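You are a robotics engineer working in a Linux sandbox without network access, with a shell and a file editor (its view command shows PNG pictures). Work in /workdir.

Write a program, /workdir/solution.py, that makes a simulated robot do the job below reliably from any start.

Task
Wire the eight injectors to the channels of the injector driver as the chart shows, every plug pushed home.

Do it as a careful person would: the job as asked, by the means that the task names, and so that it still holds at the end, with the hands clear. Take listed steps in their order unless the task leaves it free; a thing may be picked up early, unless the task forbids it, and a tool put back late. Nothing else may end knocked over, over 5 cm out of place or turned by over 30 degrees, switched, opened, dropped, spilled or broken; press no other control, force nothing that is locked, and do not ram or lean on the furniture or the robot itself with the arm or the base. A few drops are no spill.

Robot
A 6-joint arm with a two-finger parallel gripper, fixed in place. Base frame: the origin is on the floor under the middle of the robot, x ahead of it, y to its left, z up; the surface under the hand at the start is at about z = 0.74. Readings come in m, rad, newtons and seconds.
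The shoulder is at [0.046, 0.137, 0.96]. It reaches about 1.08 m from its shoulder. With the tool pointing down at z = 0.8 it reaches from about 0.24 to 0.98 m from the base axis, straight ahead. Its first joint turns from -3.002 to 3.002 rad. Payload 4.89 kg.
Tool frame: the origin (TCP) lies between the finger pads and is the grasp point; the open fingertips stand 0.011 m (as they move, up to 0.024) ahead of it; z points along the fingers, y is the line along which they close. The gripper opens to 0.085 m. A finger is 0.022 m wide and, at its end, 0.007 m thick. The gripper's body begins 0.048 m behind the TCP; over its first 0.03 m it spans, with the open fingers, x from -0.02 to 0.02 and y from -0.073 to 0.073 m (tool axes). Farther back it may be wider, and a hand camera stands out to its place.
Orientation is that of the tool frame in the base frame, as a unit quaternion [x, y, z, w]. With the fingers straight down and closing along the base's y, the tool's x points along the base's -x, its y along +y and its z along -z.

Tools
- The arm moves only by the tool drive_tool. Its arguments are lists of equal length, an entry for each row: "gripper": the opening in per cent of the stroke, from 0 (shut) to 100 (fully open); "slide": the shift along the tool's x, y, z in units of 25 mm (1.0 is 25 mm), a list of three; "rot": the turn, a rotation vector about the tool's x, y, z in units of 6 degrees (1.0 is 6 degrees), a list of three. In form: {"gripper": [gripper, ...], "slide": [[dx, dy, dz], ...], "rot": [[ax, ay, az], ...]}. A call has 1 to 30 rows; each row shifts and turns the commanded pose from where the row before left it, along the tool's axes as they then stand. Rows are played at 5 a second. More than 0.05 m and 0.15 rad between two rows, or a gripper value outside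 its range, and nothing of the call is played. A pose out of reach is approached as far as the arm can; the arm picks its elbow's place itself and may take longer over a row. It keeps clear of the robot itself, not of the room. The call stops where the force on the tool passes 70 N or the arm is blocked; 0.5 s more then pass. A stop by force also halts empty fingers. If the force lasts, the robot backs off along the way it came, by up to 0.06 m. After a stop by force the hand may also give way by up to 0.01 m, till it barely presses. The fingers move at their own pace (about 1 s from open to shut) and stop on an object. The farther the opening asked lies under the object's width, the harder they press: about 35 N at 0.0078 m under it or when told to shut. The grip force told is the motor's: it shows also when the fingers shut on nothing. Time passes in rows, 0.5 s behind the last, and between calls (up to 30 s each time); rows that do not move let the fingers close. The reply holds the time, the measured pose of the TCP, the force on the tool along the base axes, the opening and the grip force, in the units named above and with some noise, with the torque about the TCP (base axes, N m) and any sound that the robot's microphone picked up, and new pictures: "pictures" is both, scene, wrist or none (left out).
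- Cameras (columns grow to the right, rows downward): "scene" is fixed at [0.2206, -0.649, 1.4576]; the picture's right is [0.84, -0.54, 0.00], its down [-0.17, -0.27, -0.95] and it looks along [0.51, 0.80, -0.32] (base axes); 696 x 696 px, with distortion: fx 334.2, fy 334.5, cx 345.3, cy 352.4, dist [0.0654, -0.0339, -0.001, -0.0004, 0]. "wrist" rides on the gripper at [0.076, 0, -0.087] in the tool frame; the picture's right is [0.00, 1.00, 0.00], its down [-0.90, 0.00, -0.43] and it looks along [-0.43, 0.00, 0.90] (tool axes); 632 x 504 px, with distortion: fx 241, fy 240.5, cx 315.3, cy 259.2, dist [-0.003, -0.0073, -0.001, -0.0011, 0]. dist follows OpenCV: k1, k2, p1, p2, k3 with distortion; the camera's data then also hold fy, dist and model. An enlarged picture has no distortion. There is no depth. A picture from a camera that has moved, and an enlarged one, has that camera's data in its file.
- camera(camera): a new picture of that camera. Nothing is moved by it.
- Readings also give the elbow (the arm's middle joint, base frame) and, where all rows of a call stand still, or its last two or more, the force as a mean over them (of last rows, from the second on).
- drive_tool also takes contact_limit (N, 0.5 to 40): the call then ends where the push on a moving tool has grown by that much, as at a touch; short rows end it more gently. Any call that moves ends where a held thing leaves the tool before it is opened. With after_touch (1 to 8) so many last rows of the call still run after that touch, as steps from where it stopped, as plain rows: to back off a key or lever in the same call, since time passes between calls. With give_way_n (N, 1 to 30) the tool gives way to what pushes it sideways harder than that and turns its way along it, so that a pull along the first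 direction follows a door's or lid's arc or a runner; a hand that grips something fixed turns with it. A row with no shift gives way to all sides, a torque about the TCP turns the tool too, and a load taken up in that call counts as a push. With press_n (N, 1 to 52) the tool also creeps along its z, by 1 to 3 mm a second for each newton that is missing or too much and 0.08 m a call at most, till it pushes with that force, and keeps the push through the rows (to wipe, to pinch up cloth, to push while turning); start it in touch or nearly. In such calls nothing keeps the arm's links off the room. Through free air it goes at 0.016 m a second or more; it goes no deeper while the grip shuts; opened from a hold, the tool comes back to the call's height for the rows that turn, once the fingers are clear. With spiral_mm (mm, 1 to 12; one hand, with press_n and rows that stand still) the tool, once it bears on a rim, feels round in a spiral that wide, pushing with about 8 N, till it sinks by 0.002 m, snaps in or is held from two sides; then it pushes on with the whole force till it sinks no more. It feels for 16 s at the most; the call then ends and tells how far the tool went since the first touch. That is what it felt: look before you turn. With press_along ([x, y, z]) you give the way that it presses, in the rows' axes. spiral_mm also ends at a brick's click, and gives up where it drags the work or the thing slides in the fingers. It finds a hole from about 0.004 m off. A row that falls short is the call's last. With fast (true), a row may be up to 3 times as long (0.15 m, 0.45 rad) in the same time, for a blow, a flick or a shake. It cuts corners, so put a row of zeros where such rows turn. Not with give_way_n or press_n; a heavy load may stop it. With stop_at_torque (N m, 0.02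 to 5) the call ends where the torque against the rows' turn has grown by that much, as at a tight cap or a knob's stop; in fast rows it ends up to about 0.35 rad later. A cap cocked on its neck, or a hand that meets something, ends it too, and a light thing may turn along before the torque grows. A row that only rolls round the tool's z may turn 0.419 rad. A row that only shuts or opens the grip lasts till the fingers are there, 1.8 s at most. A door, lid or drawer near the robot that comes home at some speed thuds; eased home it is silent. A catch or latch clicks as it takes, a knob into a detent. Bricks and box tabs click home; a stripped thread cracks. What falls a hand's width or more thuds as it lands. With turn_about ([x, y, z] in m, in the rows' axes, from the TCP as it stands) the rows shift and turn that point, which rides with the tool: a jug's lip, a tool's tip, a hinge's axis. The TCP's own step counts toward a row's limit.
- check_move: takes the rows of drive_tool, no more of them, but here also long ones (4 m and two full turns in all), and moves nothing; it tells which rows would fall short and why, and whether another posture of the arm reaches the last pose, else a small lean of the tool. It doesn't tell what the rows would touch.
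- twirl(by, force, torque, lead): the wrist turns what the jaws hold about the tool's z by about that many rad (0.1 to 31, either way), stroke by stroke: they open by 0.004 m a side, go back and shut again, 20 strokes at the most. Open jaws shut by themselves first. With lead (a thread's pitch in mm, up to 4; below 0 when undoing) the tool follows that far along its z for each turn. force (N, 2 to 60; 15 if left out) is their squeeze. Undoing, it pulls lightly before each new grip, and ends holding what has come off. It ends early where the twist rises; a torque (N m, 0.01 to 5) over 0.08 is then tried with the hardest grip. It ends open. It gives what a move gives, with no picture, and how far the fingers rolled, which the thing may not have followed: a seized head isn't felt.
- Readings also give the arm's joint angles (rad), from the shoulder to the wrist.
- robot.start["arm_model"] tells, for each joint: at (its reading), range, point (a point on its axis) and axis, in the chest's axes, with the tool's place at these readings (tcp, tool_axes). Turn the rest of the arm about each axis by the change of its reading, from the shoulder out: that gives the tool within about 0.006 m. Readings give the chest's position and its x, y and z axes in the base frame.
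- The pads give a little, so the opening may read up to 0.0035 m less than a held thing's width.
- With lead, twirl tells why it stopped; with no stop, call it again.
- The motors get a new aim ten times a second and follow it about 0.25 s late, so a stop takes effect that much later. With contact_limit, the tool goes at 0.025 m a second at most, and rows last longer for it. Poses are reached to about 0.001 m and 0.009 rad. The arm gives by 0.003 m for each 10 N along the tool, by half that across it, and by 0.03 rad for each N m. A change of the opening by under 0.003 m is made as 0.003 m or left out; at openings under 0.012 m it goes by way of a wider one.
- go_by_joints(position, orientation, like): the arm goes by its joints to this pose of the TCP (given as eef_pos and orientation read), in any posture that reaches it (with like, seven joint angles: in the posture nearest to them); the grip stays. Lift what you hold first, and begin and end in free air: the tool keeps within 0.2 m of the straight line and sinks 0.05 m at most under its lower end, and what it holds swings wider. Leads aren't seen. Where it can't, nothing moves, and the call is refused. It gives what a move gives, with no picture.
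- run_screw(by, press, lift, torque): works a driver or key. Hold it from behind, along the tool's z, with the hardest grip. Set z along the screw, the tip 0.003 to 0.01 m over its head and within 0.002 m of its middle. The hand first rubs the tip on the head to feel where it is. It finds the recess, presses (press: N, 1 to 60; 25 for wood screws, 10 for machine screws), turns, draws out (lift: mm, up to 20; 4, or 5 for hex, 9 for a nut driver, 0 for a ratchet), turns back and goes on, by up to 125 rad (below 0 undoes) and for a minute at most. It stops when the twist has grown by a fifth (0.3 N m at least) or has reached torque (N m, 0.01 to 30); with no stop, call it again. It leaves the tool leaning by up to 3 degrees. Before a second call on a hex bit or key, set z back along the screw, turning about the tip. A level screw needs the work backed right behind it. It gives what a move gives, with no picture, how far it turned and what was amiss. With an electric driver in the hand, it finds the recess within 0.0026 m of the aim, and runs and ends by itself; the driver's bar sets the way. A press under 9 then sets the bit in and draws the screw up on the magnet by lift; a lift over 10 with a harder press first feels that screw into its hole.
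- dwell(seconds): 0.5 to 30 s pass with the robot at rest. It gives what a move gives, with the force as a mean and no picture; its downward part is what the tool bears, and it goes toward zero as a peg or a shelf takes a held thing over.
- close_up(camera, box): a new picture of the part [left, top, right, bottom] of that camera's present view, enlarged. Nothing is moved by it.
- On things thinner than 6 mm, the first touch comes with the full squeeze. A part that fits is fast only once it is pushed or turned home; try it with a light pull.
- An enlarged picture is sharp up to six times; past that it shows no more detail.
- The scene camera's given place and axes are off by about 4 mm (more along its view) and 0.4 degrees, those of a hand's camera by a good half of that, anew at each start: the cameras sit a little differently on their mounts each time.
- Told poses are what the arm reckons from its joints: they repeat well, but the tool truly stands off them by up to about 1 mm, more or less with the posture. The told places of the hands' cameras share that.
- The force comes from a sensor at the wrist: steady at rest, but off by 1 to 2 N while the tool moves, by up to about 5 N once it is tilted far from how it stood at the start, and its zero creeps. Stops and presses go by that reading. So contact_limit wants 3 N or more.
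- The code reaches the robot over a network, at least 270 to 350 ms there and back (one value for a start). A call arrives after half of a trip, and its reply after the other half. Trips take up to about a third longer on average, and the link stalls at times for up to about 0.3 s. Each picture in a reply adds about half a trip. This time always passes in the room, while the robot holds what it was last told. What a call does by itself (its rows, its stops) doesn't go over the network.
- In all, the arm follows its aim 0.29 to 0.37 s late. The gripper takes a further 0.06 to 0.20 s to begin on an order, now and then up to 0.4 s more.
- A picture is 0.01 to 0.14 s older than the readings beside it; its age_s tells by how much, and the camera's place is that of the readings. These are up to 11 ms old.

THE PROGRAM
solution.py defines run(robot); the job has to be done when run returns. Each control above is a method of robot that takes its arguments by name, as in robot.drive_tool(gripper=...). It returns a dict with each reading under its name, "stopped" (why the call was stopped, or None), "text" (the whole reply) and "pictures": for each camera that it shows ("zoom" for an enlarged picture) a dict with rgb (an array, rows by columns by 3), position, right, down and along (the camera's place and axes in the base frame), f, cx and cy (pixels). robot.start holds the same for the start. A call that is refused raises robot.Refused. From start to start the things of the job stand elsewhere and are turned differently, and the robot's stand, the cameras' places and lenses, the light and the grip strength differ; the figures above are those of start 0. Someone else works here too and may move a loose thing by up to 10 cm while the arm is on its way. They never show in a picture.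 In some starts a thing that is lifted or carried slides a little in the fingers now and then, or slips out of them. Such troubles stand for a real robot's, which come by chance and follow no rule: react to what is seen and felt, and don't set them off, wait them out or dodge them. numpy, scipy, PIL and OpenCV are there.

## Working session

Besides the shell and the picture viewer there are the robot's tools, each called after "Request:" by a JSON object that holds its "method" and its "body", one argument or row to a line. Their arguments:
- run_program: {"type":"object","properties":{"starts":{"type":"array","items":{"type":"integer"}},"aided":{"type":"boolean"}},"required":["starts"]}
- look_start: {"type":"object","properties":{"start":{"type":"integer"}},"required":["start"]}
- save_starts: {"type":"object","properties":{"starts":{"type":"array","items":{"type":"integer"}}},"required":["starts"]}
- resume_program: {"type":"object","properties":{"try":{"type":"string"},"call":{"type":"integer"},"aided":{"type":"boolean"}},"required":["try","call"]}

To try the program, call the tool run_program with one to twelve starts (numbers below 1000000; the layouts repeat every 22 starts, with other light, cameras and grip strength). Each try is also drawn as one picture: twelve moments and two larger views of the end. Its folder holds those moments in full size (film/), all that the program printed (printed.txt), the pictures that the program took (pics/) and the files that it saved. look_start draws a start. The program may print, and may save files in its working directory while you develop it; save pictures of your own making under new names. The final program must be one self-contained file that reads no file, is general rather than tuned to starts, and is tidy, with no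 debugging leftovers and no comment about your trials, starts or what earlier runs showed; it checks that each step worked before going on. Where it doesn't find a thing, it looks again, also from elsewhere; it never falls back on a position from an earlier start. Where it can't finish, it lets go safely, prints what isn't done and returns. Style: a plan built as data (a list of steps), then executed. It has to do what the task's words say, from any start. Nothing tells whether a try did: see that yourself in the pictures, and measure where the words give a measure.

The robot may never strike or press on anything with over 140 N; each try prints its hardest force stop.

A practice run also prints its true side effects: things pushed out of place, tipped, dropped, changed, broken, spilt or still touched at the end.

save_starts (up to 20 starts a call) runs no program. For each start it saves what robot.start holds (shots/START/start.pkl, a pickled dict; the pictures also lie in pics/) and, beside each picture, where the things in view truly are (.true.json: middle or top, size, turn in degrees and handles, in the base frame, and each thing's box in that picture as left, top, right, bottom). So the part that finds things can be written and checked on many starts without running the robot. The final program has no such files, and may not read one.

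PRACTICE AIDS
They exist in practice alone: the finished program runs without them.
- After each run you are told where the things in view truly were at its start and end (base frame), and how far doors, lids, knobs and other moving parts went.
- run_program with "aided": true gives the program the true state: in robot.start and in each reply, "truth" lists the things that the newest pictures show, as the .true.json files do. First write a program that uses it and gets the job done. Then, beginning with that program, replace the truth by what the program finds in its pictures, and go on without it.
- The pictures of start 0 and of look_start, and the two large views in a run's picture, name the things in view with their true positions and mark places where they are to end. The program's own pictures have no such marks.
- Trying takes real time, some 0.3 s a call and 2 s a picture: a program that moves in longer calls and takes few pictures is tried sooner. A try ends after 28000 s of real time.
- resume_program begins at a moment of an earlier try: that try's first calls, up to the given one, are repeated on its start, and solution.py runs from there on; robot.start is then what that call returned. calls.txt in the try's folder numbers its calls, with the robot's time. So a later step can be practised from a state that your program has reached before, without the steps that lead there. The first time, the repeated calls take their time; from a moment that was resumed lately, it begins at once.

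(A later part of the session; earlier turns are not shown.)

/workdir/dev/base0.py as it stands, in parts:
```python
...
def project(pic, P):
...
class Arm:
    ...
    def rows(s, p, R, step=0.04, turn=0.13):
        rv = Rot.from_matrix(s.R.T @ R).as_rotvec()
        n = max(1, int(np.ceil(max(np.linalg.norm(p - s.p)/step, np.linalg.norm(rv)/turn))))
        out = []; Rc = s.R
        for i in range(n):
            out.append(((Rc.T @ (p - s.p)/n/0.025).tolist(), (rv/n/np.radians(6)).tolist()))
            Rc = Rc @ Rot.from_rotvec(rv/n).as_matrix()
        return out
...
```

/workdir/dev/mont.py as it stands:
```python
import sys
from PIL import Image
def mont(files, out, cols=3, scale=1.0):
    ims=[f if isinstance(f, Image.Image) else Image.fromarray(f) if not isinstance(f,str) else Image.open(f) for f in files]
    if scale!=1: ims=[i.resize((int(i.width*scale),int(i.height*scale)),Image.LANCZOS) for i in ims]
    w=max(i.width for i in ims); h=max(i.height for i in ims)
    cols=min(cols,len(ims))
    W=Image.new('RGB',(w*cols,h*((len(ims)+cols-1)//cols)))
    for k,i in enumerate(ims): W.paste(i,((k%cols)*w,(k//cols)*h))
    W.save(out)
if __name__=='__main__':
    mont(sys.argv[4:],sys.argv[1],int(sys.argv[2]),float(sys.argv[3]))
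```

Request:
{"method": "run_program", "body": {
  "starts": [10,13,15,8],
  "aided": true
}}

```text
start 10: the program ran to its end; ended at 3 s after 1 calls; force stops 0; side effects: none; picture: runs/008_start10/film.png
truly, at the start (base frame, m): red injector lead middle [0.555, -0.06, 0.744]; red pin plug middle [0.46, -0.109, 0.746], turned 116.0 degrees; red flat plug middle [0.481, -0.145, 0.746], turned 116.0 degrees; blue injector lead middle [0.582, 0.035, 0.743]; blue pin plug middle [0.494, -0.036, 0.746], turned 140.0 degrees; blue flat plug middle [0.528, -0.061, 0.746], turned 140.0 degrees; yellow injector lead middle [0.733, -0.02, 0.743]; yellow pin plug middle [0.68, -0.121, 0.746], turned 163.0 degrees; yellow flat plug middle [0.721, -0.13, 0.746], turned 163.0 degrees; green injector lead middle [0.746, -0.253, 0.743]; green pin plug middle [0.712, -0.361, 0.746], turned 173.0 degrees; green flat plug middle [0.754, -0.363, 0.746], turned 173.0 degrees; white injector lead middle [0.173, -0.413, 0.743]; white pin plug middle [0.209, -0.306, 0.746], turned -29.0 degrees; white flat plug middle [0.244, -0.329, 0.746], turned -29.0 degrees; orange injector lead middle [0.15, -0.524, 0.743]
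truly, at the end (base frame, m): red injector lead middle [0.555, -0.06, 0.744]; red pin plug middle [0.46, -0.109, 0.746], turned 116.0 degrees; red flat plug middle [0.481, -0.145, 0.746], turned 116.0 degrees; blue injector lead middle [0.582, 0.035, 0.743]; blue pin plug middle [0.494, -0.036, 0.746], turned 140.0 degrees; blue flat plug middle [0.528, -0.061, 0.746], turned 140.0 degrees; yellow injector lead middle [0.733, -0.02, 0.743]; yellow pin plug middle [0.68, -0.121, 0.746], turned 163.0 degrees; yellow flat plug middle [0.721, -0.13, 0.746], turned 163.0 degrees; green injector lead middle [0.746, -0.253, 0.743]; green pin plug middle [0.712, -0.361, 0.746], turned 173.0 degrees; green flat plug middle [0.754, -0.363, 0.746], turned 173.0 degrees; white injector lead middle [0.173, -0.413, 0.743]; white pin plug middle [0.209, -0.306, 0.746], turned -29.0 degrees; white flat plug middle [0.244, -0.329, 0.746], turned -29.0 degrees; orange injector lead middle [0.15, -0.524, 0.743]

start 13: the program ran to its end; ended at 2 s after 1 calls; force stops 0; side effects: none; picture: runs/008_start13/film.png
truly, at the start (base frame, m): red injector lead middle [0.329, 0.396, 0.743]; red pin plug middle [0.429, 0.342, 0.746], turned -108.0 degrees; red flat plug middle [0.439, 0.383, 0.746], turned -108.0 degrees; blue injector lead middle [0.387, 0.486, 0.743]; blue pin plug middle [0.485, 0.428, 0.746], turned -110.0 degrees; blue flat plug middle [0.496, 0.469, 0.746], turned -110.0 degrees; yellow injector lead middle [0.477, 0.582, 0.743]; yellow pin plug middle [0.545, 0.491, 0.746], turned -133.0 degrees; yellow flat plug middle [0.571, 0.524, 0.746], turned -133.0 degrees; green injector lead middle [0.548, 0.677, 0.743]; green pin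 plug middle [0.629, 0.596, 0.746], turned -124.0 degrees; green flat plug middle [0.65, 0.633, 0.746], turned -124.0 degrees; white injector lead middle [0.93, -0.084, 0.743]; white pin plug middle [0.834, -0.023, 0.746], turned 47.0 degrees; white flat plug middle [0.865, 0.005, 0.746], turned 47.0 degrees; orange injector lead middle [0.815, 0.049, 0.743]
truly, at the end (base frame, m): red injector lead middle [0.329, 0.396, 0.743]; red pin plug middle [0.429, 0.342, 0.746], turned -108.0 degrees; red flat plug middle [0.439, 0.383, 0.746], turned -108.0 degrees; blue injector lead middle [0.387, 0.486, 0.743]; blue pin plug middle [0.485, 0.428, 0.746], turned -110.0 degrees; blue flat plug middle [0.496, 0.469, 0.746], turned -110.0 degrees; yellow injector lead middle [0.477, 0.582, 0.743]; yellow pin plug middle [0.545, 0.491, 0.746], turned -133.0 degrees; yellow flat plug middle [0.571, 0.524, 0.746], turned -133.0 degrees; green injector lead middle [0.548, 0.677, 0.743]; green pin plug middle [0.629, 0.596, 0.746], turned -124.0 degrees; green flat plug middle [0.65, 0.633, 0.746], turned -124.0 degrees; white injector lead middle [0.93, -0.084, 0.743]; white pin plug middle [0.834, -0.023, 0.746], turned 47.0 degrees; white flat plug middle [0.865, 0.005, 0.746], turned 47.0 degrees; orange injector lead middle [0.815, 0.049, 0.743]

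start 15: the program ran to its end; ended at 3 s after 1 calls; force stops 0; side effects: none; picture: runs/008_start15/film.png
truly, at the start (base frame, m): red injector lead middle [0.107, 0.617, 0.743]; red pin plug middle [0.103, 0.504, 0.746], turned -170.0 degrees; red flat plug middle [0.144, 0.513, 0.746], turned -172.0 degrees; blue injector lead middle [0.071, 0.631, 0.745]; blue pin plug middle [0.169, 0.575, 0.747], turned -109.0 degrees; blue flat plug middle [0.181, 0.614, 0.747], turned -110.0 degrees; yellow injector lead middle [0.123, 0.752, 0.743]; yellow pin plug middle [0.196, 0.665, 0.746], turned -129.0 degrees; yellow flat plug middle [0.22, 0.7, 0.746], turned -129.0 degrees; green injector lead middle [0.198, 0.821, 0.743]; green pin plug middle [0.273, 0.735, 0.746], turned -128.0 degrees; green flat plug middle [0.297, 0.77, 0.746], turned -128.0 degrees; white injector lead middle [0.549, 0.129, 0.745]; white pin plug middle [0.434, 0.124, 0.747], turned 86.0 degrees; white flat plug middle [0.445, 0.164, 0.747], turned 80.0 degrees; orange injector lead middle [0.531, 0.14, 0.744]
truly, at the end (base frame, m): red injector lead middle [0.107, 0.617, 0.743]; red pin plug middle [0.103, 0.504, 0.746], turned -170.0 degrees; red flat plug middle [0.144, 0.513, 0.746], turned -172.0 degrees; blue injector lead middle [0.071, 0.631, 0.745]; blue pin plug middle [0.169, 0.575, 0.747], turned -109.0 degrees; blue flat plug middle [0.181, 0.614, 0.747], turned -110.0 degrees; yellow injector lead middle [0.123, 0.752, 0.743]; yellow pin plug middle [0.196, 0.665, 0.746], turned -129.0 degrees; yellow flat plug middle [0.22, 0.7, 0.746], turned -129.0 degrees; green injector lead middle [0.198, 0.821, 0.743]; green pin plug middle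 [0.273, 0.735, 0.746], turned -128.0 degrees; green flat plug middle [0.297, 0.77, 0.746], turned -128.0 degrees; white injector lead middle [0.549, 0.129, 0.745]; white pin plug middle [0.434, 0.124, 0.747], turned 86.0 degrees; white flat plug middle [0.445, 0.164, 0.747], turned 80.0 degrees; orange injector lead middle [0.531, 0.14, 0.744]

start 8: the program ran to its end; ended at 2 s after 1 calls; force stops 0; side effects: none; picture: runs/008_start8/film.png
truly, at the start (base frame, m): red injector lead middle [0.441, 0.352, 0.743]; red pin plug middle [0.457, 0.248, 0.746], turned -174.0 degrees; red flat plug middle [0.498, 0.255, 0.746], turned -174.0 degrees; blue injector lead middle [0.396, 0.505, 0.743]; blue pin plug middle [0.446, 0.403, 0.746], turned -143.0 degrees; blue flat plug middle [0.478, 0.431, 0.746], turned -143.0 degrees; yellow injector lead middle [0.471, 0.519, 0.743]; yellow pin plug middle [0.535, 0.425, 0.746], turned -135.0 degrees; yellow flat plug middle [0.563, 0.457, 0.746], turned -135.0 degrees; green injector lead middle [0.533, 0.586, 0.743]; green pin plug middle [0.591, 0.488, 0.746], turned -139.0 degrees; green flat plug middle [0.621, 0.518, 0.746], turned -139.0 degrees; white injector lead middle [0.81, -0.004, 0.743]; white pin plug middle [0.696, 0.004, 0.746], turned 75.0 degrees; white flat plug middle [0.71, 0.044, 0.746], turned 75.0 degrees; orange injector lead middle [0.882, -0.127, 0.743]
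truly, at the end (base frame, m): red injector lead middle [0.441, 0.352, 0.743]; red pin plug middle [0.457, 0.248, 0.746], turned -174.0 degrees; red flat plug middle [0.498, 0.255, 0.746], turned -174.0 degrees; blue injector lead middle [0.396, 0.505, 0.743]; blue pin plug middle [0.446, 0.403, 0.746], turned -143.0 degrees; blue flat plug middle [0.478, 0.431, 0.746], turned -143.0 degrees; yellow injector lead middle [0.471, 0.519, 0.743]; yellow pin plug middle [0.535, 0.425, 0.746], turned -135.0 degrees; yellow flat plug middle [0.563, 0.457, 0.746], turned -135.0 degrees; green injector lead middle [0.533, 0.586, 0.743]; green pin plug middle [0.591, 0.488, 0.746], turned -139.0 degrees; green flat plug middle [0.621, 0.518, 0.746], turned -139.0 degrees; white injector lead middle [0.81, -0.004, 0.743]; white pin plug middle [0.696, 0.004, 0.746], turned 75.0 degrees; white flat plug middle [0.71, 0.044, 0.746], turned 75.0 degrees; orange injector lead middle [0.882, -0.127, 0.743]
```

```bash
cd /workdir; ls -d runs/*; python3 - <<'EOF'
import sys,pickle,glob; sys.path.insert(0,'/workdir/dev')
from mont import mont
fs=sorted(glob.glob('/workdir/runs/*/shots.pkl'))[-4:]
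mont([pickle.load(open(f,'rb'))['over']['rgb'] for f in fs],'/workdir/pics/a.png',2)
EOF
```

```text
runs/003_start0
runs/004_start0
runs/005_start0
runs/006_start0
runs/007_start0
runs/008_start10
runs/008_start13
runs/008_start15
runs/008_start8
```

View /workdir/pics/a.png

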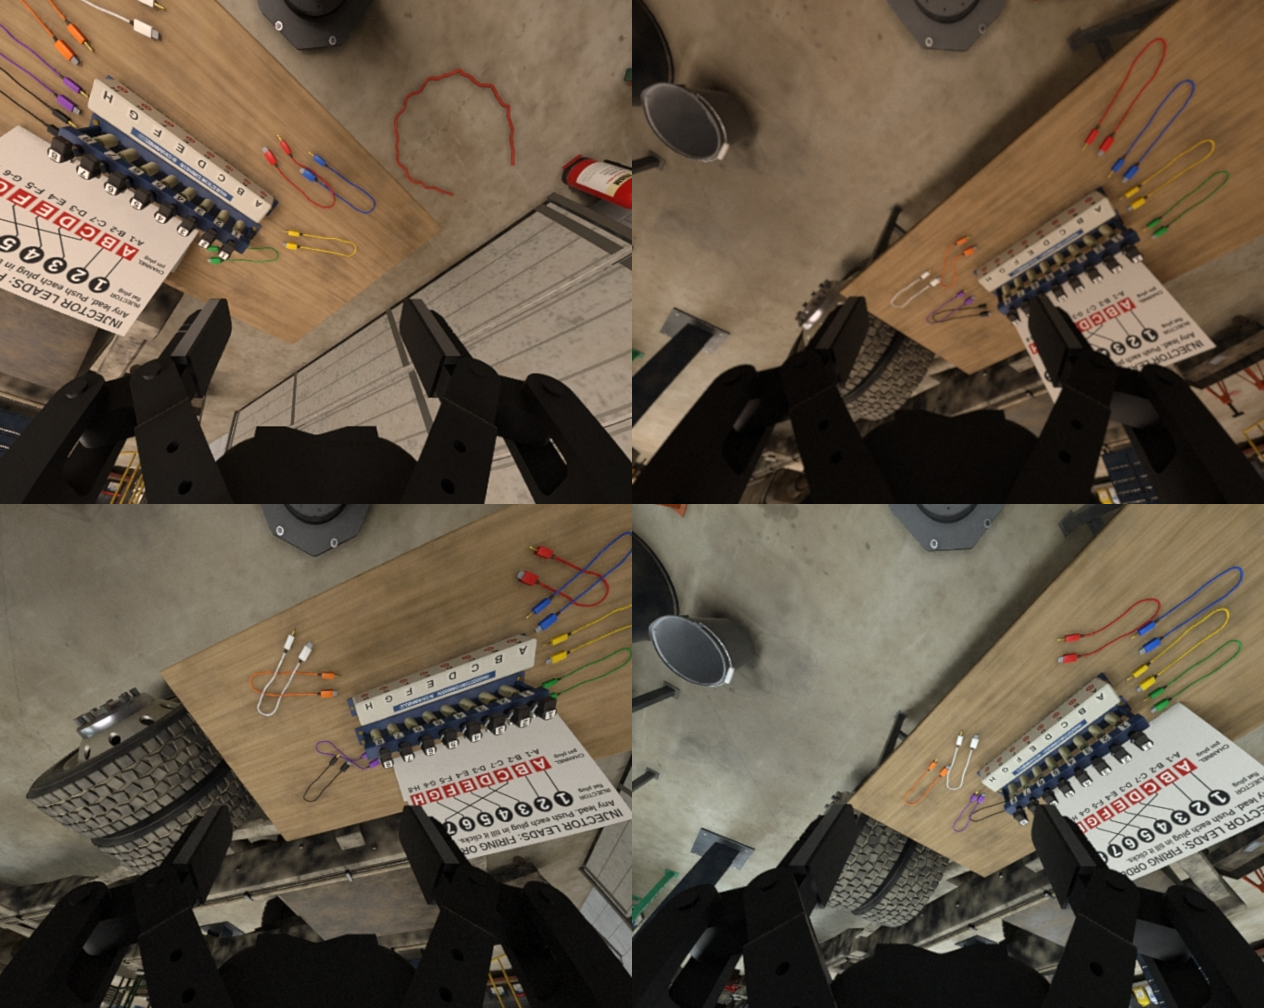

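```bash
cd /workdir; python3 - <<'EOF'
import sys,pickle,glob; sys.path.insert(0,'/workdir/dev')
from base0 import *
P=[];A=[]
for i in range(22):
    d=pickle.load(open(f'shots/{i}/start.pkl','rb')); w=d['pictures']['wrist']; m=d['arm_model']
    T=np.array(m['tool_axes']).T
    P.append(T.T@(w['position']-d['eef_pos'])); A.append(T.T@np.array([w['right'],w['down'],w['along']]).T)
print(np.mean(P,0)*1000,np.std(P,0)*1000); print(np.mean(A,0).T,np.std(A,0).max())
for i in (0,5,10):
    d=pickle.load(open(f'shots/{i}/start.pkl','rb')); m=d['arm_model']; p=np.array(m['point']); ax=np.array(m['axis'])
    def perp(v,a): return np.linalg.norm(v-(v@a)*a)
    print(p[0],perp(p[3]-p[1],ax[1]),perp(p[4]-p[3],ax[1]),(p[5]-p[0])@ax[1],(p[6]-p[5])@ax[5],(np.array(m['tcp'])-p[5])@ax[6],m['range'], d['pictures']['wrist']['dist'], d['pictures']['wrist']['cx'], d['pictures']['wrist']['cy'], d['pictures']['wrist']['fy'])
s=pickle.load(open('/workdir/runs/003_start0/shots.pkl','rb'))
c=np.array([0.6403,0.3702,0.74]); hd=np.radians(44.95); F=np.array([[np.cos(hd),np.sin(hd),0],[-np.sin(hd),np.cos(hd),0],[0,0,1]])
x,y=np.meshgrid(np.arange(-.03,.16,.0005),np.arange(-.23,.23,.0005),indexing='ij')
ims=[]
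for k,z in (('top',.063),('inj',.063)):
    uv=project(s[k],c+x.reshape(-1,1)*F[0]+y.reshape(-1,1)*F[1]+z*F[2]).reshape(*x.shape,2).astype(np.float32)
    ims.append(cv2.remap(s[k]['rgb'],uv[...,0],uv[...,1],cv2.INTER_LINEAR))
from mont import mont
s=pickle.load(open('/workdir/runs/004_start0/shots.pkl','rb'))
uv=project(s['g'],c+x.reshape(-1,1)*F[0]+(y.reshape(-1,1)+.1)*F[1]+.003*F[2]).reshape(*x.shape,2).astype(np.float32)
ims.append(cv2.remap(s['g']['rgb'],uv[...,0],uv[...,1],cv2.INTER_LINEAR))
s=pickle.load(open('/workdir/runs/006_start0/shots.pkl','rb'))
ims.append(cv2.resize(s['pinscene']['rgb'][330:470,200:400],None,fx=2.7,fy=2.7,interpolation=cv2.INTER_CUBIC))
mont(ims,'pics/a.png',2)
EOF
```

```text
[ 76.123   -0.9709 -86.4236] [0.1725 0.1519 0.1492]
[[ 0.0004  1.     -0.0003]
 [-0.9027  0.0002 -0.4303]
 [-0.4303  0.0005  0.9027]] 0.0009391707028768246
[0.06 0.   0.  ] 0.4249813194150911 0.39204786444540574 0.13401889 -0.10007097000000001 0.24210978000000002 [[-2.96706, 2.96706], [-1.65806, 1.95477], [0.0, 0.0], [0.03491, 2.86234], [-1.15192, 4.76475], [-2.96706, 2.96706], [-3.05433, 3.05433]] [-0.003  -0.0073 -0.001  -0.0011  0.    ] 315.3 259.2 240.5
[0.06 0.   0.  ] 0.4250152042532944 0.3919947699512169 0.1339783 -0.10000440000000005 0.24205118999999997 [[-2.96706, 2.96706], [-1.65806, 1.95477], [0.0, 0.0], [0.03491, 2.86234], [-1.15192, 4.76475], [-2.96706, 2.96706], [-3.05433, 3.05433]] [-0.003  -0.0073 -0.001  -0.0011  0.    ] 315.3 259.2 240.5
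[0.06 0.   0.  ] 0.42501446596459136 0.39198715284056385 0.13405231 -0.09998660000000005 0.24202221000000002 [[-2.96706, 2.96706], [-1.65806, 1.95477], [0.0, 0.0], [0.03491, 2.86234], [-1.15192, 4.76475], [-2.96706, 2.96706], [-3.05433, 3.05433]] [-0.003  -0.0073 -0.001  -0.0011  0.    ] 315.3 259.2 240.5
```

View /workdir/pics/a.png

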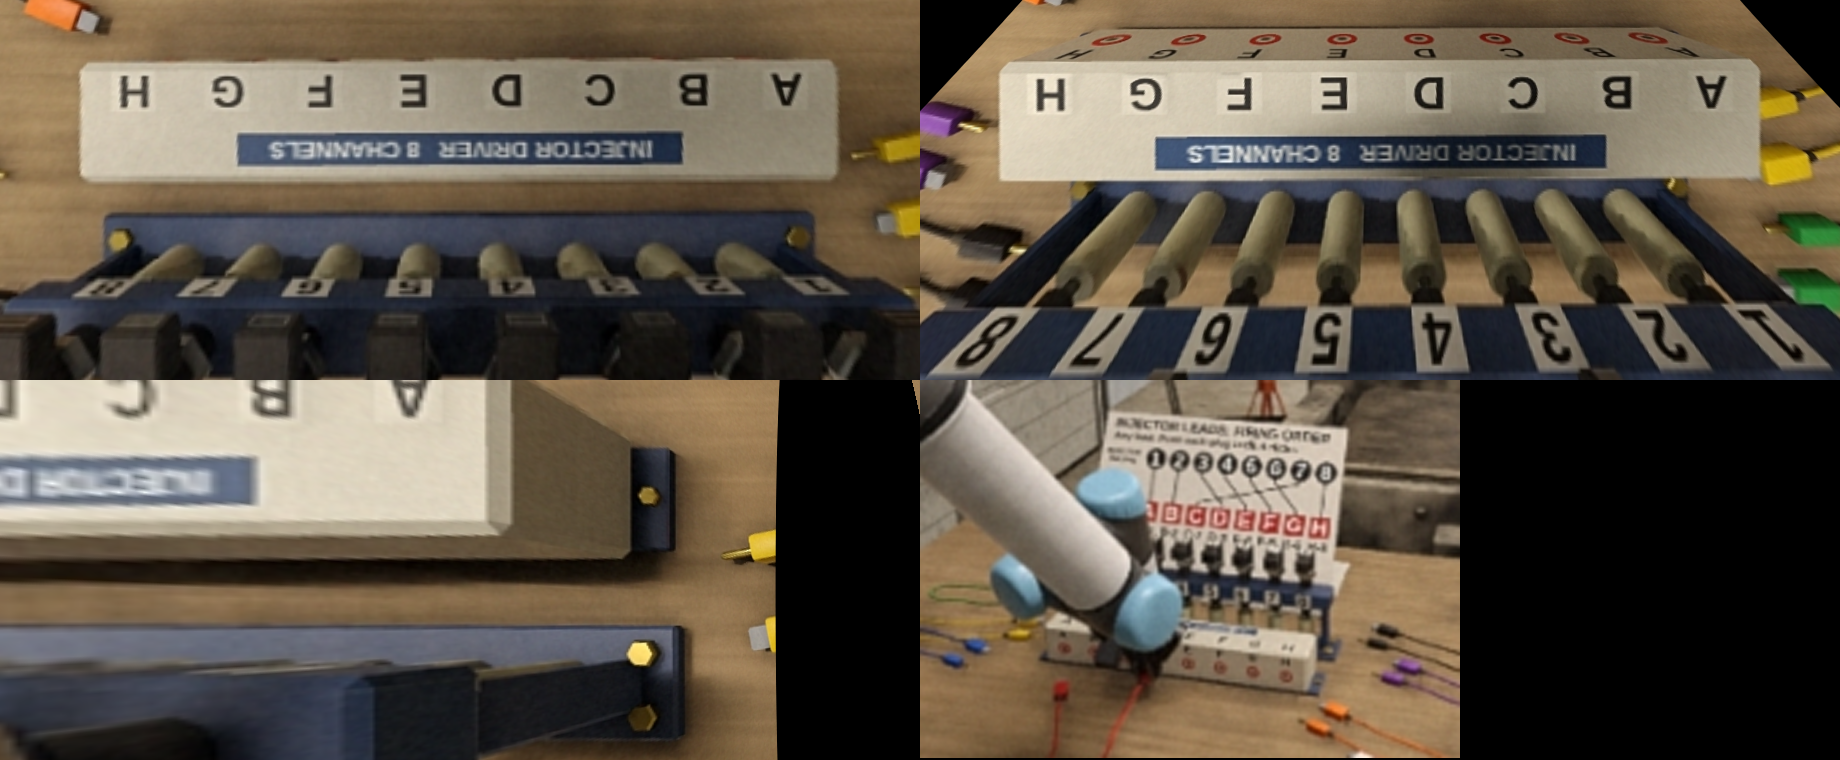

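```bash
cd /workdir; mkdir -p src
cat > src/10_geometry.py <<'EOF'
# --------------------------------------------------------------------------- geometry

UP = np.array([0.0, 0.0, 1.0])
MM = 0.001


def unit(vector):
    return vector / np.linalg.norm(vector, axis=-1, keepdims=True)


def wrap(angle):
    return (angle + np.pi) % (2 * np.pi) - np.pi


def level(heading):
    """The level unit vector with this heading."""
    return np.array([np.cos(heading), np.sin(heading), 0.0])


def attitude(heading, pitch=0.0, roll=0.0):
    """Axes (columns: ahead, left, up) of a thing whose nose is raised by pitch; takes arrays too."""
    angles = np.stack(np.broadcast_arrays(heading, -np.asarray(pitch), roll), -1)
    return Rotation.from_euler("ZYX", angles).as_matrix()


def grid(*axes):
    """All combinations of the values, one a row."""
    return np.stack(np.meshgrid(*axes, indexing="ij"), -1).reshape(-1, len(axes))


def span(half, step):
    count = int(round(half / step))
    return np.arange(-count, count + 1) * step


def along_line(corners, step):
    """Points along a polyline and the line's direction at each."""
    corners = np.asarray(corners, float)
    points, directions = [], []
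    for a, b in zip(corners, corners[1:]):
        count = max(1, int(round(np.linalg.norm(b - a) / step)))
        points.append(a + (np.arange(count)[:, None] + 0.5) / count * (b - a))
        directions.append(np.tile(unit(b - a), (count, 1)))
    return np.vstack(points), np.vstack(directions)


class Frame:
    """An origin and axes (columns) in the base frame."""

    def __init__(self, origin, axes):
        self.origin, self.axes = np.asarray(origin, float), np.asarray(axes, float)

    def to_base(self, points):
        return self.origin + np.asarray(points, float) @ self.axes.T

    def from_base(self, points):
        return (np.asarray(points, float) - self.origin) @ self.axes

    @property
    def ahead(self):
        return self.axes[:, 0]

    @property
    def heading(self):
        return float(np.arctan2(self.axes[1, 0], self.axes[0, 0]))

    @property
    def pitch(self):
        return float(np.arcsin(self.axes[2, 0]))


# --------------------------------------------------------------------------- pictures

class View:
    """A picture with its camera; shift corrects the camera's place (along right, down, along)."""

    def __init__(self, picture, shift=(0.0, 0.0, 0.0)):
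        self.rgb = picture.get("rgb")
        self.axes = np.array([picture["right"], picture["down"], picture["along"]], float).T
        self.eye = np.asarray(picture["position"], float) + self.axes @ np.asarray(shift)
        self.focal = np.array([picture["f"], picture.get("fy", picture["f"])], float)
        self.centre = np.array([picture["cx"], picture["cy"]], float)
        self.dist = picture.get("dist")

    def project(self, points):
        local = (np.asarray(points) - self.eye) @ self.axes
        xy = local[..., :2] / np.maximum(local[..., 2:], 1e-3)
        if self.dist is not None:
            k1, k2, p1, p2, k3 = self.dist
            x, y = xy[..., 0], xy[..., 1]
            r2 = np.minimum(x * x + y * y, 3.5)
            gain = 1 + r2 * (k1 + r2 * (k2 + r2 * k3))
            xy = np.stack([x * gain + 2 * p1 * x * y + p2 * (r2 + 2 * x * x),
                           y * gain + p1 * (r2 + 2 * y * y) + 2 * p2 * x * y], -1)
        return xy * self.focal + self.centre

    def inside(self, pixels, margin=1):
        size = np.array(self.rgb.shape[1::-1])
        return np.all((pixels >= margin) & (pixels <= size - 1 - margin), -1)

    def scale(self, point):
        """Pixels to the metre at that point."""
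        return self.focal[0] / ((point - self.eye) @ self.axes[:, 2])

    def normals(self, points, directions):
        """Pixels of the points of an edge, and the edge's normals in the picture."""
        pixels = self.project(points)
        tangent = unit(self.project(points + 1e-4 * directions) - pixels + 1e-12)
        return pixels, np.stack([-tangent[..., 1], tangent[..., 0]], -1)

    @cached_property
    def tone(self):
        """Logarithmic colours, in which light and colour cast are mere offsets."""
        return np.log(cv2.GaussianBlur(self.rgb.astype(np.float32), (0, 0), 0.8) + 12.0)

    def flat(self, frame, rows, columns, image=None):
        """The picture as it lies in the frame's xy plane, and where that plane is in view."""
        pixels = self.project(frame.to_base(grid(rows, columns, [0.0])))
        pixels = pixels.reshape(len(rows), len(columns), 2)
        return sample(self.tone if image is None else image, pixels), self.inside(pixels)


def sample(image, pixels):
    """The image's values at an array of (column, row) places."""
    places = np.clip(pixels, -1e4, 1e4).astype(np.float32).reshape(-1, 2)
    width = 1024
    padded = np.resize(places, (-(-len(places) // width), width, 2))
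    values = cv2.remap(image, padded, None, cv2.INTER_LINEAR, borderMode=cv2.BORDER_REPLICATE)
    return values.reshape(-1, *image.shape[2:])[:len(places)].reshape(pixels.shape[:-1] + image.shape[2:])


def fit_edges(view, model, start, sigma, reaches, floor=0.02):
    """Moves a model onto the picture's edges.

    model(values) gives points on its edges, their directions and, for each, the way the tone
    changes across it (zeros for any way). sigma tells how far each value may stray from start, and
    reaches how many pixels each round searches. Returns the values and the share of edges found.
    """
    start, sigma = np.asarray(start, float), np.asarray(sigma, float)
    values, found = start.copy(), 0.0
    for reach in reaches:
        points, directions, change = model(values)
        pixels, normals = view.normals(points, directions)
        steps = span(reach + 1, 0.5)
        profile = sample(view.tone, pixels[:, None] + steps[:, None] * normals[:, None])
        slope = profile[:, 2:] - profile[:, :-2]
        strength = np.where(change.any(1)[:, None], np.einsum("nsc,nc->ns", slope, change),
                            np.linalg.norm(slope, axis=2))
        steps = steps[1:-1]
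        peak = (strength[:, 1:-1] >= strength[:, :-2]) & (strength[:, 1:-1] > strength[:, 2:])
        merit = peak * np.sqrt(np.maximum(strength[:, 1:-1], 0)) * np.exp(-(steps[1:-1] / reach) ** 2)
        best = 1 + merit.argmax(1)
        before, top, after = (strength[np.arange(len(best)), best + k] for k in (-1, 0, 1))
        offset = steps[best] + 0.25 * (before - after) / np.minimum(before - 2 * top + after, -1e-9)
        valid = (merit.max(1) > 0) & (top > floor) & view.inside(pixels, 2)
        offset = np.where(valid, offset, 0.0)
        trust = valid * np.minimum(top / (4 * floor), 1.0)
        jacobian = np.stack([
            np.sum((view.project(model(values + 1e-3 * sigma * axis)[0]) - pixels) * normals, 1) * 1e3
            for axis in np.eye(len(values))], 1)
        step = np.zeros(len(values))
        for tolerance in (1.0, 0.5, 0.3, 0.3):
            miss = (offset - jacobian @ step) / max(tolerance * reach, 0.7)
            weight = trust / (1 + miss ** 2) ** 2 * 0.1
            step = np.linalg.solve(jacobian.T @ (jacobian * weight[:, None]) + np.eye(len(values)),
                                   jacobian.T @ (weight * offset) - (values - start) / sigma)
        values = values + step * sigma
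        found = float(np.mean(valid & (np.abs(offset - jacobian @ step) < 1.5)))
    return values, found


EOF
cat > src/00_head.py <<'EOF'
"""Wires eight injectors to the channels of their driver as the chart shows."""

from dataclasses import dataclass, field, replace
from functools import cached_property

import cv2
import numpy as np
from scipy import ndimage, optimize
from scipy.spatial.transform import Rotation


EOF
cat > src/30_rig.py <<'EOF'
# --------------------------------------------------------------------------- the rig
# Its frame stands on the table under the middle of the driver's front: x into the sockets, y to
# the left (channel A, injector 1), z up.

TABLE_Z = 0.74
CHANNELS = "ABCDEFGH"
SOCKET_Y = (3.5 - np.arange(8)) * 0.046
SOCKET_XZ = {"pin": (0.0, 0.031), "flat": (0.091, 0.147)}
DRIVER_TOP = 0.064
RING_RADII = (0.0053, 0.0082)
GREY = np.ones(3) / np.sqrt(3)
REDDER = np.array([0.0, -1.0, -1.0]) / np.sqrt(2)


def socket_place(kind, index):
    x, z = SOCKET_XZ[kind]
    return np.array([x, SOCKET_Y[index], z])


def spot_driver(view):
    """A rough frame of the rig from the driver's pale top and blue label, and how well they match."""
    step = 0.004
    axis = span(0.7, step)
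    aim = view.eye + view.axes[:, 2] * (TABLE_Z - view.eye[2]) / view.axes[2, 2]
    plane = Frame([*(aim[:2] + view.eye[:2]) / 2, TABLE_Z + DRIVER_TOP], np.eye(3))
    tone, seen = view.flat(plane, axis, axis)
    cues = np.dstack([tone.mean(2), tone[..., 2] - tone[..., 0]])
    cues = np.where(seen[..., None], cues, np.median(cues[seen], 0)).astype(np.float32)
    patch = grid(span(0.22, step), span(0.22, step), [0.0])
    size = int(np.sqrt(len(patch)))
    best = (-1.0, None)
    for heading in np.radians(np.arange(0, 360, 4)):
        x, y, _ = (patch @ attitude(heading)).T.reshape(3, size, size)
        y = np.abs(y)
        top = (x > 0) & (x < 0.06) & (y < 0.188)
        label = (x > 0.037) & (x < 0.053) & (y < 0.111)
        rail = (x > 0.095) & (x < 0.135) & (y < 0.19)
        around = (x > -0.06) & (x < 0.07) & (y < 0.215) & ~top & ((x < -0.025) | (x > 0))
        used = (top | rail | around).astype(np.float32)
        looks = (0.7 * top - 0.8 * label - 0.7 * rail, 0.4 * top + 0.7 * label + 0.8 * rail)
        match = 0.0
        for cue, look in zip(cv2.split(cues), looks):
            look = ((look - look[used > 0].mean()) * used).astype(np.float32)
            mean, square = (cv2.filter2D(c, -1, used) / used.sum() for c in (cue, cue * cue))
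            spread = np.sqrt(np.maximum(square - mean ** 2, 0) + 0.01)
            match = match + cv2.filter2D(cue, -1, look) / np.sqrt((look ** 2).sum() * used.sum()) / spread / 2
        row, column = np.unravel_index(np.argmax(match * seen), seen.shape)
        if match[row, column] > best[0]:
            origin = plane.to_base([axis[row], axis[column], -DRIVER_TOP])
            best = (float(match[row, column]), Frame(origin, attitude(heading)))
    return best[1], best[0]


EOF
cat > dev/build.sh <<'EOF'
#!/bin/bash
# usage: dev/build.sh [extra dev files]  -> solution.py
cd /workdir; cat src/*.py "$@" > solution.py; cat src/*.py > dev/sol.py; python3 -m py_compile solution.py
EOF
chmod +x dev/build.sh; dev/build.sh
cat > dev/util.py <<'EOF'
import sys,pickle,glob,json,time,os
sys.path.insert(0,'/workdir/dev')
from sol import *
from mont import mont
from PIL import Image
np.set_printoptions(precision=4, suppress=True, linewidth=200)
def loadpic(png):
    d=json.load(open(png[:-4]+'.json')); d['rgb']=np.array(Image.open(png).convert('RGB')); return d
def shots(pat): return [(f.split('/')[-2],pickle.load(open(f,'rb'))) for f in sorted(glob.glob(f'/workdir/runs/{pat}/shots.pkl'))]
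def dots(im,uv,col=(0,255,0),r=0):
    for u,v in np.atleast_2d(uv):
        if abs(u)<1e4 and abs(v)<1e4: cv2.circle(im,(int(round(u)),int(round(v))),r,col,-1)
    return im
EOF
python3 - <<'EOF'
import sys; sys.path.insert(0,'/workdir/dev')
from util import *
for n,s in shots('008*'):
    t=time.process_time(); f,q=spot_driver(View(s['over'])); print(n,f.origin,np.degrees(f.heading),round(q,2),time.process_time()-t)
for i in range(0,22):
    d=pickle.load(open(f'shots/{i}/start.pkl','rb')); f,q=spot_driver(View(d['pictures']['wrist'])); print(i,f.origin,round(np.degrees(f.heading)),round(q,2))
EOF
```

```text
008_start10 [ 0.4589 -0.299   0.74  ] -44.00000000000002 0.72 2.647528956
008_start13 [0.6742 0.2617 0.74  ] 43.99999999999999 0.64 2.606118423
008_start15 [0.382  0.4415 0.74  ] 43.99999999999999 0.7 2.598431086999999
008_start8 [0.67   0.1929 0.74  ] 43.99999999999999 0.64 2.5783565520000007
0 [0.6375 0.372  0.74  ] 44 0.63
1 [0.5342 0.3303 0.74  ] 44 0.73
2 [0.6518 0.3153 0.74  ] 44 0.66
3 [0.6021 0.262  0.74  ] 44 0.59
4 [ 0.886  -0.0326  0.74  ] -48 0.6
5 [0.4368 0.9659 0.74  ] -28 0.54
6 [0.566  0.3639 0.74  ] 44 0.61
7 [0.6002 0.1934 0.74  ] 44 0.69
8 [0.9347 0.1097 0.74  ] 112 0.61
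9 [0.4914 0.3163 0.74  ] -124 0.6
10 [ 0.4661 -0.296   0.74  ] -44 0.55
11 [ 0.7859 -0.0259  0.74  ] -36 0.59
12 [0.6074 0.2577 0.74  ] 48 0.6
13 [0.9879 0.0725 0.74  ] -12 0.6
14 [0.9263 0.1808 0.74  ] -12 0.56
15 [0.368  0.4543 0.74  ] 44 0.68
16 [0.6021 0.1907 0.74  ] 44 0.7
17 [0.5835 0.3117 0.74  ] 44 0.7
18 [0.5919 0.2441 0.74  ] 48 0.66
19 [0.6627 0.3765 0.74  ] 44 0.63
20 [0.6159 0.3518 0.74  ] 48 0.68
21 [0.3987 0.139  0.74  ] -124 0.64
```

```bash
cd /workdir; python3 - <<'EOF'
s=open('src/30_rig.py').read()
i=s.index('def spot_driver')
s=s[:i]+'''def spot_driver(view):
    """A rough frame of the rig from the driver's pale top and blue label, and how well they match."""
    step = 0.004
    axis = span(0.9, step)
    plane = Frame([*view.eye[:2], TABLE_Z + DRIVER_TOP], np.eye(3))
    tone, seen = view.flat(plane, axis, axis)
    cues = np.dstack([tone.mean(2), tone[..., 2] - tone[..., 0], seen]).astype(np.float32)
    zones = {"top": grid([0.006, 0.03], np.linspace(-0.18, 0.18, 12)),
             "ends": grid([0.045], [-0.175, -0.15, -0.125, 0.125, 0.15, 0.175]),
             "label": grid([0.045], np.linspace(-0.1, 0.1, 10)),
             "rail": grid([0.11, 0.13], np.linspace(-0.18, 0.18, 8)),
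             "table": np.vstack([grid([-0.05], np.linspace(-0.12, 0.12, 6)), grid([0.01, 0.03], [-0.22, 0.22])])}

    def match(poses):
        cos, sin = np.cos(poses[:, 2:]), np.sin(poses[:, 2:])
        light, blue, share = {}, {}, 1.0
        for name, (x, y) in ((name, zone.T) for name, zone in zones.items()):
            places = np.stack([poses[:, 1:2] + sin * x + cos * y, poses[:, :1] + cos * x - sin * y], -1)
            light[name], blue[name], inside = sample(cues, (places - axis[0]) / step).T
            share = share * inside.mean(0)
        pale, tint = light["top"].mean(0), blue["top"].mean(0)
        tests = [1 - np.abs(light["top"] - pale) / 0.5, 1 - np.abs(blue["top"] - tint) / 0.3,
                 1 - np.abs(light["ends"] - pale) / 0.5, (blue["label"] - tint) / 0.4,
                 (pale - light["rail"]) / 0.8, (blue["rail"] - tint + 0.2) / 0.6, (tint - blue["table"]) / 0.3]
        return share * np.prod([np.clip(test, 0, 1).mean(0) for test in tests], 0) ** 0.5

    bluer = np.where(seen, cues[..., 1] - cv2.blur(cues[..., 1], (15, 15)), 0)[::2, ::2]
    labels = axis[2 * np.column_stack(np.unravel_index(np.argsort(-bluer, None)[:700], bluer.shape))]
    headings = np.radians(np.arange(0, 360, 5))
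    poses = np.column_stack([np.repeat(labels, len(headings), 0), np.tile(headings, len(labels))])
    poses[:, :2] -= 0.045 * np.column_stack([np.cos(poses[:, 2]), np.sin(poses[:, 2])])
    nearby = grid(span(0.012, 0.003), span(0.012, 0.003), np.radians(span(4, 1)))
    poses = (poses[np.argsort(-match(poses))[:12], None] + nearby).reshape(-1, 3)
    scores = match(poses)
    x, y, heading = poses[scores.argmax()]
    return Frame(plane.to_base([x, y, -DRIVER_TOP]), attitude(heading)), float(scores.max())


'''
open('src/30_rig.py','w').write(s)
EOF
dev/build.sh; python3 - <<'EOF'
import sys; sys.path.insert(0,'/workdir/dev')
from util import *
for n,s in shots('008*'):
    t=time.process_time(); f,q=spot_driver(View(s['over'])); print(n,f.origin,np.degrees(f.heading),round(q,2),time.process_time()-t)
for i in range(0,22):
    d=pickle.load(open(f'shots/{i}/start.pkl','rb')); f,q=spot_driver(View(d['pictures']['wrist'])); g,r=spot_driver(View(d['pictures']['scene'])); print(i,f.origin,round(np.degrees(f.heading)),round(q,2),'|',g.origin,round(np.degrees(g.heading)),round(r,2))
EOF
```

```text
008_start10 [ 0.4432 -0.2845  0.74  ] -46.0 0.66 0.3503689790000001
008_start13 [0.6751 0.2631 0.74  ] 46.99999999999999 0.42 0.25602124700000006
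008_start15 [0.3595 0.4344 0.74  ] 45.00000000000001 0.72 0.25072104100000003
008_start8 [0.6666 0.1967 0.74  ] 46.0 0.5 0.24378306699999985
0 [0.6442 0.3653 0.74  ] 44 0.56 | [ 0.7535 -0.0182  0.74  ] -148 0.1
1 [0.5317 0.3323 0.74  ] 45 0.59 | [0.8204 0.2773 0.74  ] 145 0.18
2 [0.6367 0.2982 0.74  ] 45 0.57 | [0.158  0.2514 0.74  ] 161 0.12
3 [0.6078 0.2586 0.74  ] 42 0.43 | [0.6874 0.3958 0.74  ] 11 0.18
4 [0.6399 0.2222 0.74  ] 43 0.21 | [0.1528 0.361  0.74  ] 178 0.2
5 [0.3051 0.5012 0.74  ] -131 0.16 | [0.5854 0.2995 0.74  ] 48 0.27
6 [0.5646 0.3612 0.74  ] 44 0.46 | [0.1014 0.2148 0.74  ] -174 0.15
7 [0.6014 0.1916 0.74  ] 44 0.5 | [0.6064 0.196  0.74  ] 44 0.49
8 [0.925  0.1095 0.74  ] 114 0.23 | [0.1396 0.263  0.74  ] 177 0.26
9 [0.6272 0.3725 0.74  ] 13 0.14 | [0.7096 0.2905 0.74  ] 48 0.17
10 [ 0.6961 -0.195   0.74  ] -147 0.17 | [ 0.4438 -0.2871  0.74  ] -45 0.54
11 [0.7125 0.042  0.74  ] 100 0.15 | [0.4972 0.2942 0.74  ] 45 0.53
12 [0.602  0.2598 0.74  ] 46 0.52 | [0.6009 0.2571 0.74  ] 48 0.26
13 [0.8858 0.1589 0.74  ] 114 0.28 | [0.6807 0.2506 0.74  ] 47 0.19
14 [0.6076 0.3272 0.74  ] 43 0.35 | [0.0243 0.25   0.74  ] -168 0.2
15 [0.3538 0.4398 0.74  ] 46 0.58 | [0.3582 0.4438 0.74  ] 45 0.62
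16 [0.5994 0.193  0.74  ] 45 0.62 | [0.6138 0.1892 0.74  ] 46 0.21
17 [0.5755 0.2935 0.74  ] 45 0.58 | [0.8302 0.238  0.74  ] 155 0.13
18 [0.5732 0.2298 0.74  ] 46 0.51 | [0.5959 0.2278 0.74  ] 47 0.24
19 [0.6416 0.3682 0.74  ] 45 0.51 | [ 0.7354 -0.0274  0.74  ] -146 0.19
20 [0.6015 0.3363 0.74  ] 48 0.55 | [ 0.9132 -0.121   0.74  ] -60 0.15
21 [0.3991 0.3319 0.74  ] 41 0.14 | [0.6339 0.1412 0.74  ] 47 0.32
```

```bash
cd /workdir; cat > src/20_arm.py <<'EOF'
# --------------------------------------------------------------------------- the arm
# A pose of the hand is a Frame at the TCP: ahead is the way the camera faces, up is up the fingers.

TOOL_AXES = np.diag([-1.0, 1.0, -1.0])
STROKE = 0.0853
ROW_SHIFT, ROW_TURN = 0.048, 0.14
UPPER_ARM, FOREARM, WRIST_SIDE, WRIST_AHEAD, HAND_LENGTH = 0.425, 0.392, 0.134, 0.100, 0.242


class Setback(Exception):
    """A step did not work as planned."""


def hand_pose(place, heading, pitch=0.0, roll=0.0):
    """Fingers down, rolled about the heading, then leaning forward by pitch."""
    return Frame(place, Rotation.from_euler("ZXY", [heading, roll, -pitch]).as_matrix())


def shifted(pose, shift):
    return Frame(pose.origin + shift, pose.axes)


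class Arm:
    """Drives the hand to poses in the base frame and takes pictures with its camera."""

    def __init__(self, robot):
        self.robot = robot
        self.reading = robot.start
        model = robot.start["arm_model"]
        self.shoulder = np.array(model["point"][0]) + robot.start["chest position"]
        self.wrist_range = model["range"][-1][1]
        self.aim = self.pose
        self.opening = STROKE
        self.sounds = []
        self.lens = {k: v for k, v in robot.start["pictures"]["wrist"].items() if k != "rgb"}
        self.picture_size = np.array(robot.start["pictures"]["wrist"]["rgb"].shape[1::-1])
        start = Frame(self.pose.origin, np.array(model["tool_axes"]).T @ TOOL_AXES)
        camera = View(self.lens)
        self.mount = Frame(start.from_base(camera.eye), start.axes.T @ camera.axes)
        self.camera_shift = np.zeros(3)

    @property
    def pose(self):
        axes = Rotation.from_quat(self.reading["orientation"]).as_matrix()
        return Frame(self.reading["eef_pos"], axes @ TOOL_AXES)

    @property
    def force(self):
        return np.array(self.reading.get("mean force", self.reading["force"]))

    @property
    def width(self):
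        return self.reading["width"]

    def posture(self, pose):
        """For this pose: the first and the last joint, the reach to spare, the wrist's joint centres."""
        wrist = pose.to_base([0, 0, HAND_LENGTH])
        out = wrist - self.shoulder
        base = np.arctan2(out[1], out[0]) - np.arcsin(min(1.0, WRIST_SIDE / np.hypot(*out[:2])))
        side = level(base + np.pi / 2)
        ahead = unit(np.cross(side, pose.axes[:, 2]))
        twist = np.arctan2(ahead @ pose.axes[:, 1], ahead @ pose.axes[:, 0])
        joints = [wrist, wrist - WRIST_AHEAD * ahead, wrist - WRIST_AHEAD * ahead - WRIST_SIDE * side]
        return base, twist, UPPER_ARM + FOREARM - np.linalg.norm(joints[2] - self.shoulder), np.array(joints)

    def reaches(self, pose, spare=0.006):
        _, twist, reach, _ = self.posture(pose)
        return spare < reach < 0.62 and abs(twist) < self.wrist_range - 0.06

    def path(self, start, end, pace):
        """Poses from start to end, a row apart, turning the way round that the wrist allows."""
        first, last = (Rotation.from_matrix(pose.axes).as_euler("ZXY") for pose in (start, end))
        (base0, twist0, *_), (base1, twist1, *_) = self.posture(start), self.posture(end)
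        expected = (base1 - base0) - (twist1 - twist0)
        turn = last - first
        turn[0] = expected + wrap(turn[0] - expected)
        shift = end.origin - start.origin
        turned = np.hypot(abs(turn[0]) + abs(turn[1] * np.sin(first[2])), np.linalg.norm(turn[1:]))
        count = max(1, int(np.ceil(max(np.linalg.norm(shift) / pace, turned / ROW_TURN))))
        return [Frame(start.origin + part * shift, Rotation.from_euler("ZXY", first + part * turn).as_matrix())
                for part in np.arange(1, count + 1) / count]

    def move(self, *poses, opening=None, pace=ROW_SHIFT, rest=0, **options):
        """Goes through the poses in straight lines, then rests some rows. False if it was stopped."""
        if opening is not None:
            self.opening = opening
        steps = [self.aim]
        for pose in poses:
            steps += self.path(steps[-1], pose, pace)
        steps += [steps[-1]] * rest
        for first in range(0, len(steps) - 1, 30):
            pairs = list(zip(steps[first:first + 30], steps[first + 1:first + 31]))
            self.note(self.robot.drive_tool(
                gripper=[min(100.0, 100 * self.opening / STROKE)] * len(pairs),
                slide=[(TOOL_AXES @ a.from_base(b.origin) / 0.025).tolist() for a, b in pairs],
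                rot=[(TOOL_AXES @ Rotation.from_matrix(a.axes.T @ b.axes).as_rotvec(degrees=True) / 6).tolist()
                     for a, b in pairs], **options))
            self.aim = pairs[-1][1]
            if self.reading["stopped"]:
                self.aim = self.pose
                return False
        self.correct_aim()
        return True

    def correct_aim(self):
        """Keeps the reckoned aim from drifting off the arm's own, which shows where nothing pushes."""
        if np.linalg.norm(self.force) < 2.0:
            turn = Rotation.from_matrix(self.pose.axes @ self.aim.axes.T).as_rotvec()
            self.aim = Frame(self.aim.origin + 0.3 * (self.pose.origin - self.aim.origin),
                             Rotation.from_rotvec(0.3 * turn).as_matrix() @ self.aim.axes)

    def go(self, *poses, **options):
        """A move through free air, which has to arrive."""
        if not self.move(*poses, **options):
            raise Setback(f"the arm stopped: {self.reading['stopped']}")
        if np.linalg.norm(self.pose.origin - poses[-1].origin) > 0.005:
            self.aim = self.pose
            raise Setback("the arm fell short")

    def note(self, reading):
        self.reading = reading
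        self.sounds += [line for line in reading["text"].splitlines() if line.startswith("heard")]

    def camera_at(self, pose):
        """The hand camera, without a picture, as it stands in this pose."""
        right, down, along = (pose.axes @ self.mount.axes).T
        place = pose.to_base(self.mount.origin)
        return View({**self.lens, "position": place, "right": right, "down": down, "along": along},
                    self.camera_shift)

    def look(self, points, margin=0.0):
        """An enlarged picture that holds the points with a margin (in metres) round them."""
        camera = self.camera_at(self.pose)
        points = np.atleast_2d(points)
        pixels = camera.project(points)
        low, high = pixels.min(0), pixels.max(0)
        size = high - low + 2 * margin * abs(camera.scale(points.mean(0)))
        size = self.picture_size * np.clip(np.max(size / self.picture_size), 1 / 6, 1)
        corner = np.clip((low + high - size) / 2, 0, self.picture_size - size)
        reply = self.robot.close_up(camera="wrist", box=[int(v) for v in (*corner, *(corner + size))])
        return View(reply["pictures"]["zoom"], self.camera_shift)


EOF
cat > dev/survey2.py <<'EOF'
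def run(robot):
    import pickle
    arm = Arm(robot); S = {}; deg = np.radians
    az = np.clip(np.arctan2(*arm.pose.origin[1::-1]), -0.4, 0.4)
    arm.go(hand_pose(0.45*level(az) + 1.26*UP, az, deg(10)), rest=1, pictures='wrist')
    S['over'] = View(arm.reading['pictures']['wrist']); S['truth'] = arm.reading.get('truth')
    rig, q = spot_driver(S['over']); S['rig'] = rig
    print(rig.origin.round(3), np.degrees(rig.heading).round(), round(q, 2))
    def at(x, y, z, pitch, yaw=0): return hand_pose(rig.to_base([x, y, z]), rig.heading + deg(yaw), deg(pitch))
    def look(name, pts, m): S[name] = arm.look(rig.to_base(pts), m); S[name + '_pose'] = arm.pose
    arm.go(at(0.09, 0, 0.45, 42)); look('chart', [[0.22, -0.27, 0.02], [0.22, 0.27, 0.02], [0.36, -0.27, 0.34], [0.36, 0.27, 0.34]], 0.0)
    arm.go(at(0.0, 0, 0.25, 50)); look('inj', [[0.091, -0.161, 0.147], [0.091, 0.161, 0.147]], 0.025)
    arm.go(at(-0.08, 0, 0.15, 35)); look('rings', [[0, -0.161, 0.031], [0, 0.161, 0.031]], 0.03)
    arm.go(at(-0.14, 0, 0.12, 0))
    S['fingers'] = arm.look(arm.pose.to_base([[-0.011, -0.05, -0.011], [-0.011, 0.05, -0.011], [0.011, 0, 0.012]]), 0.008); S['fingers_pose'] = arm.pose; S['width'] = arm.width
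    if robot.start['pictures']['scene']['position'][1] < 0:
        u, v = View(robot.start['pictures']['scene']).project(arm.pose.to_base([0, 0, 0.07]))
        S['hand'] = View(robot.close_up(camera='scene', box=[int(u-60), int(v-60), int(u+60), int(v+60)])['pictures']['zoom'])
    for name, s in (('left', 1), ('right', -1)):
        pose = at(-0.02, s*0.27, 0.32, 10)
        while not arm.reaches(pose, 0.02): pose = hand_pose(pose.origin - 0.01*level(np.arctan2(*pose.origin[1::-1])), pose.heading, pose.pitch)
        arm.go(at(-0.08, s*0.1, 0.28, 10), pose); look(name, [[x, s*y, 0] for x in (-0.23, 0.24) for y in (0.12, 0.48)], 0)
    pickle.dump({k: (dict(rgb=v.rgb, position=v.eye, right=v.axes[:, 0], down=v.axes[:, 1], along=v.axes[:, 2], f=v.focal[0], fy=v.focal[1], cx=v.centre[0], cy=v.centre[1], dist=v.dist) if isinstance(v, View) else (v.origin, v.axes) if isinstance(v, Frame) else v) for k, v in S.items()}, open('shots.pkl', 'wb'))
EOF
dev/build.sh dev/survey2.py
```

```text
(no output)
```

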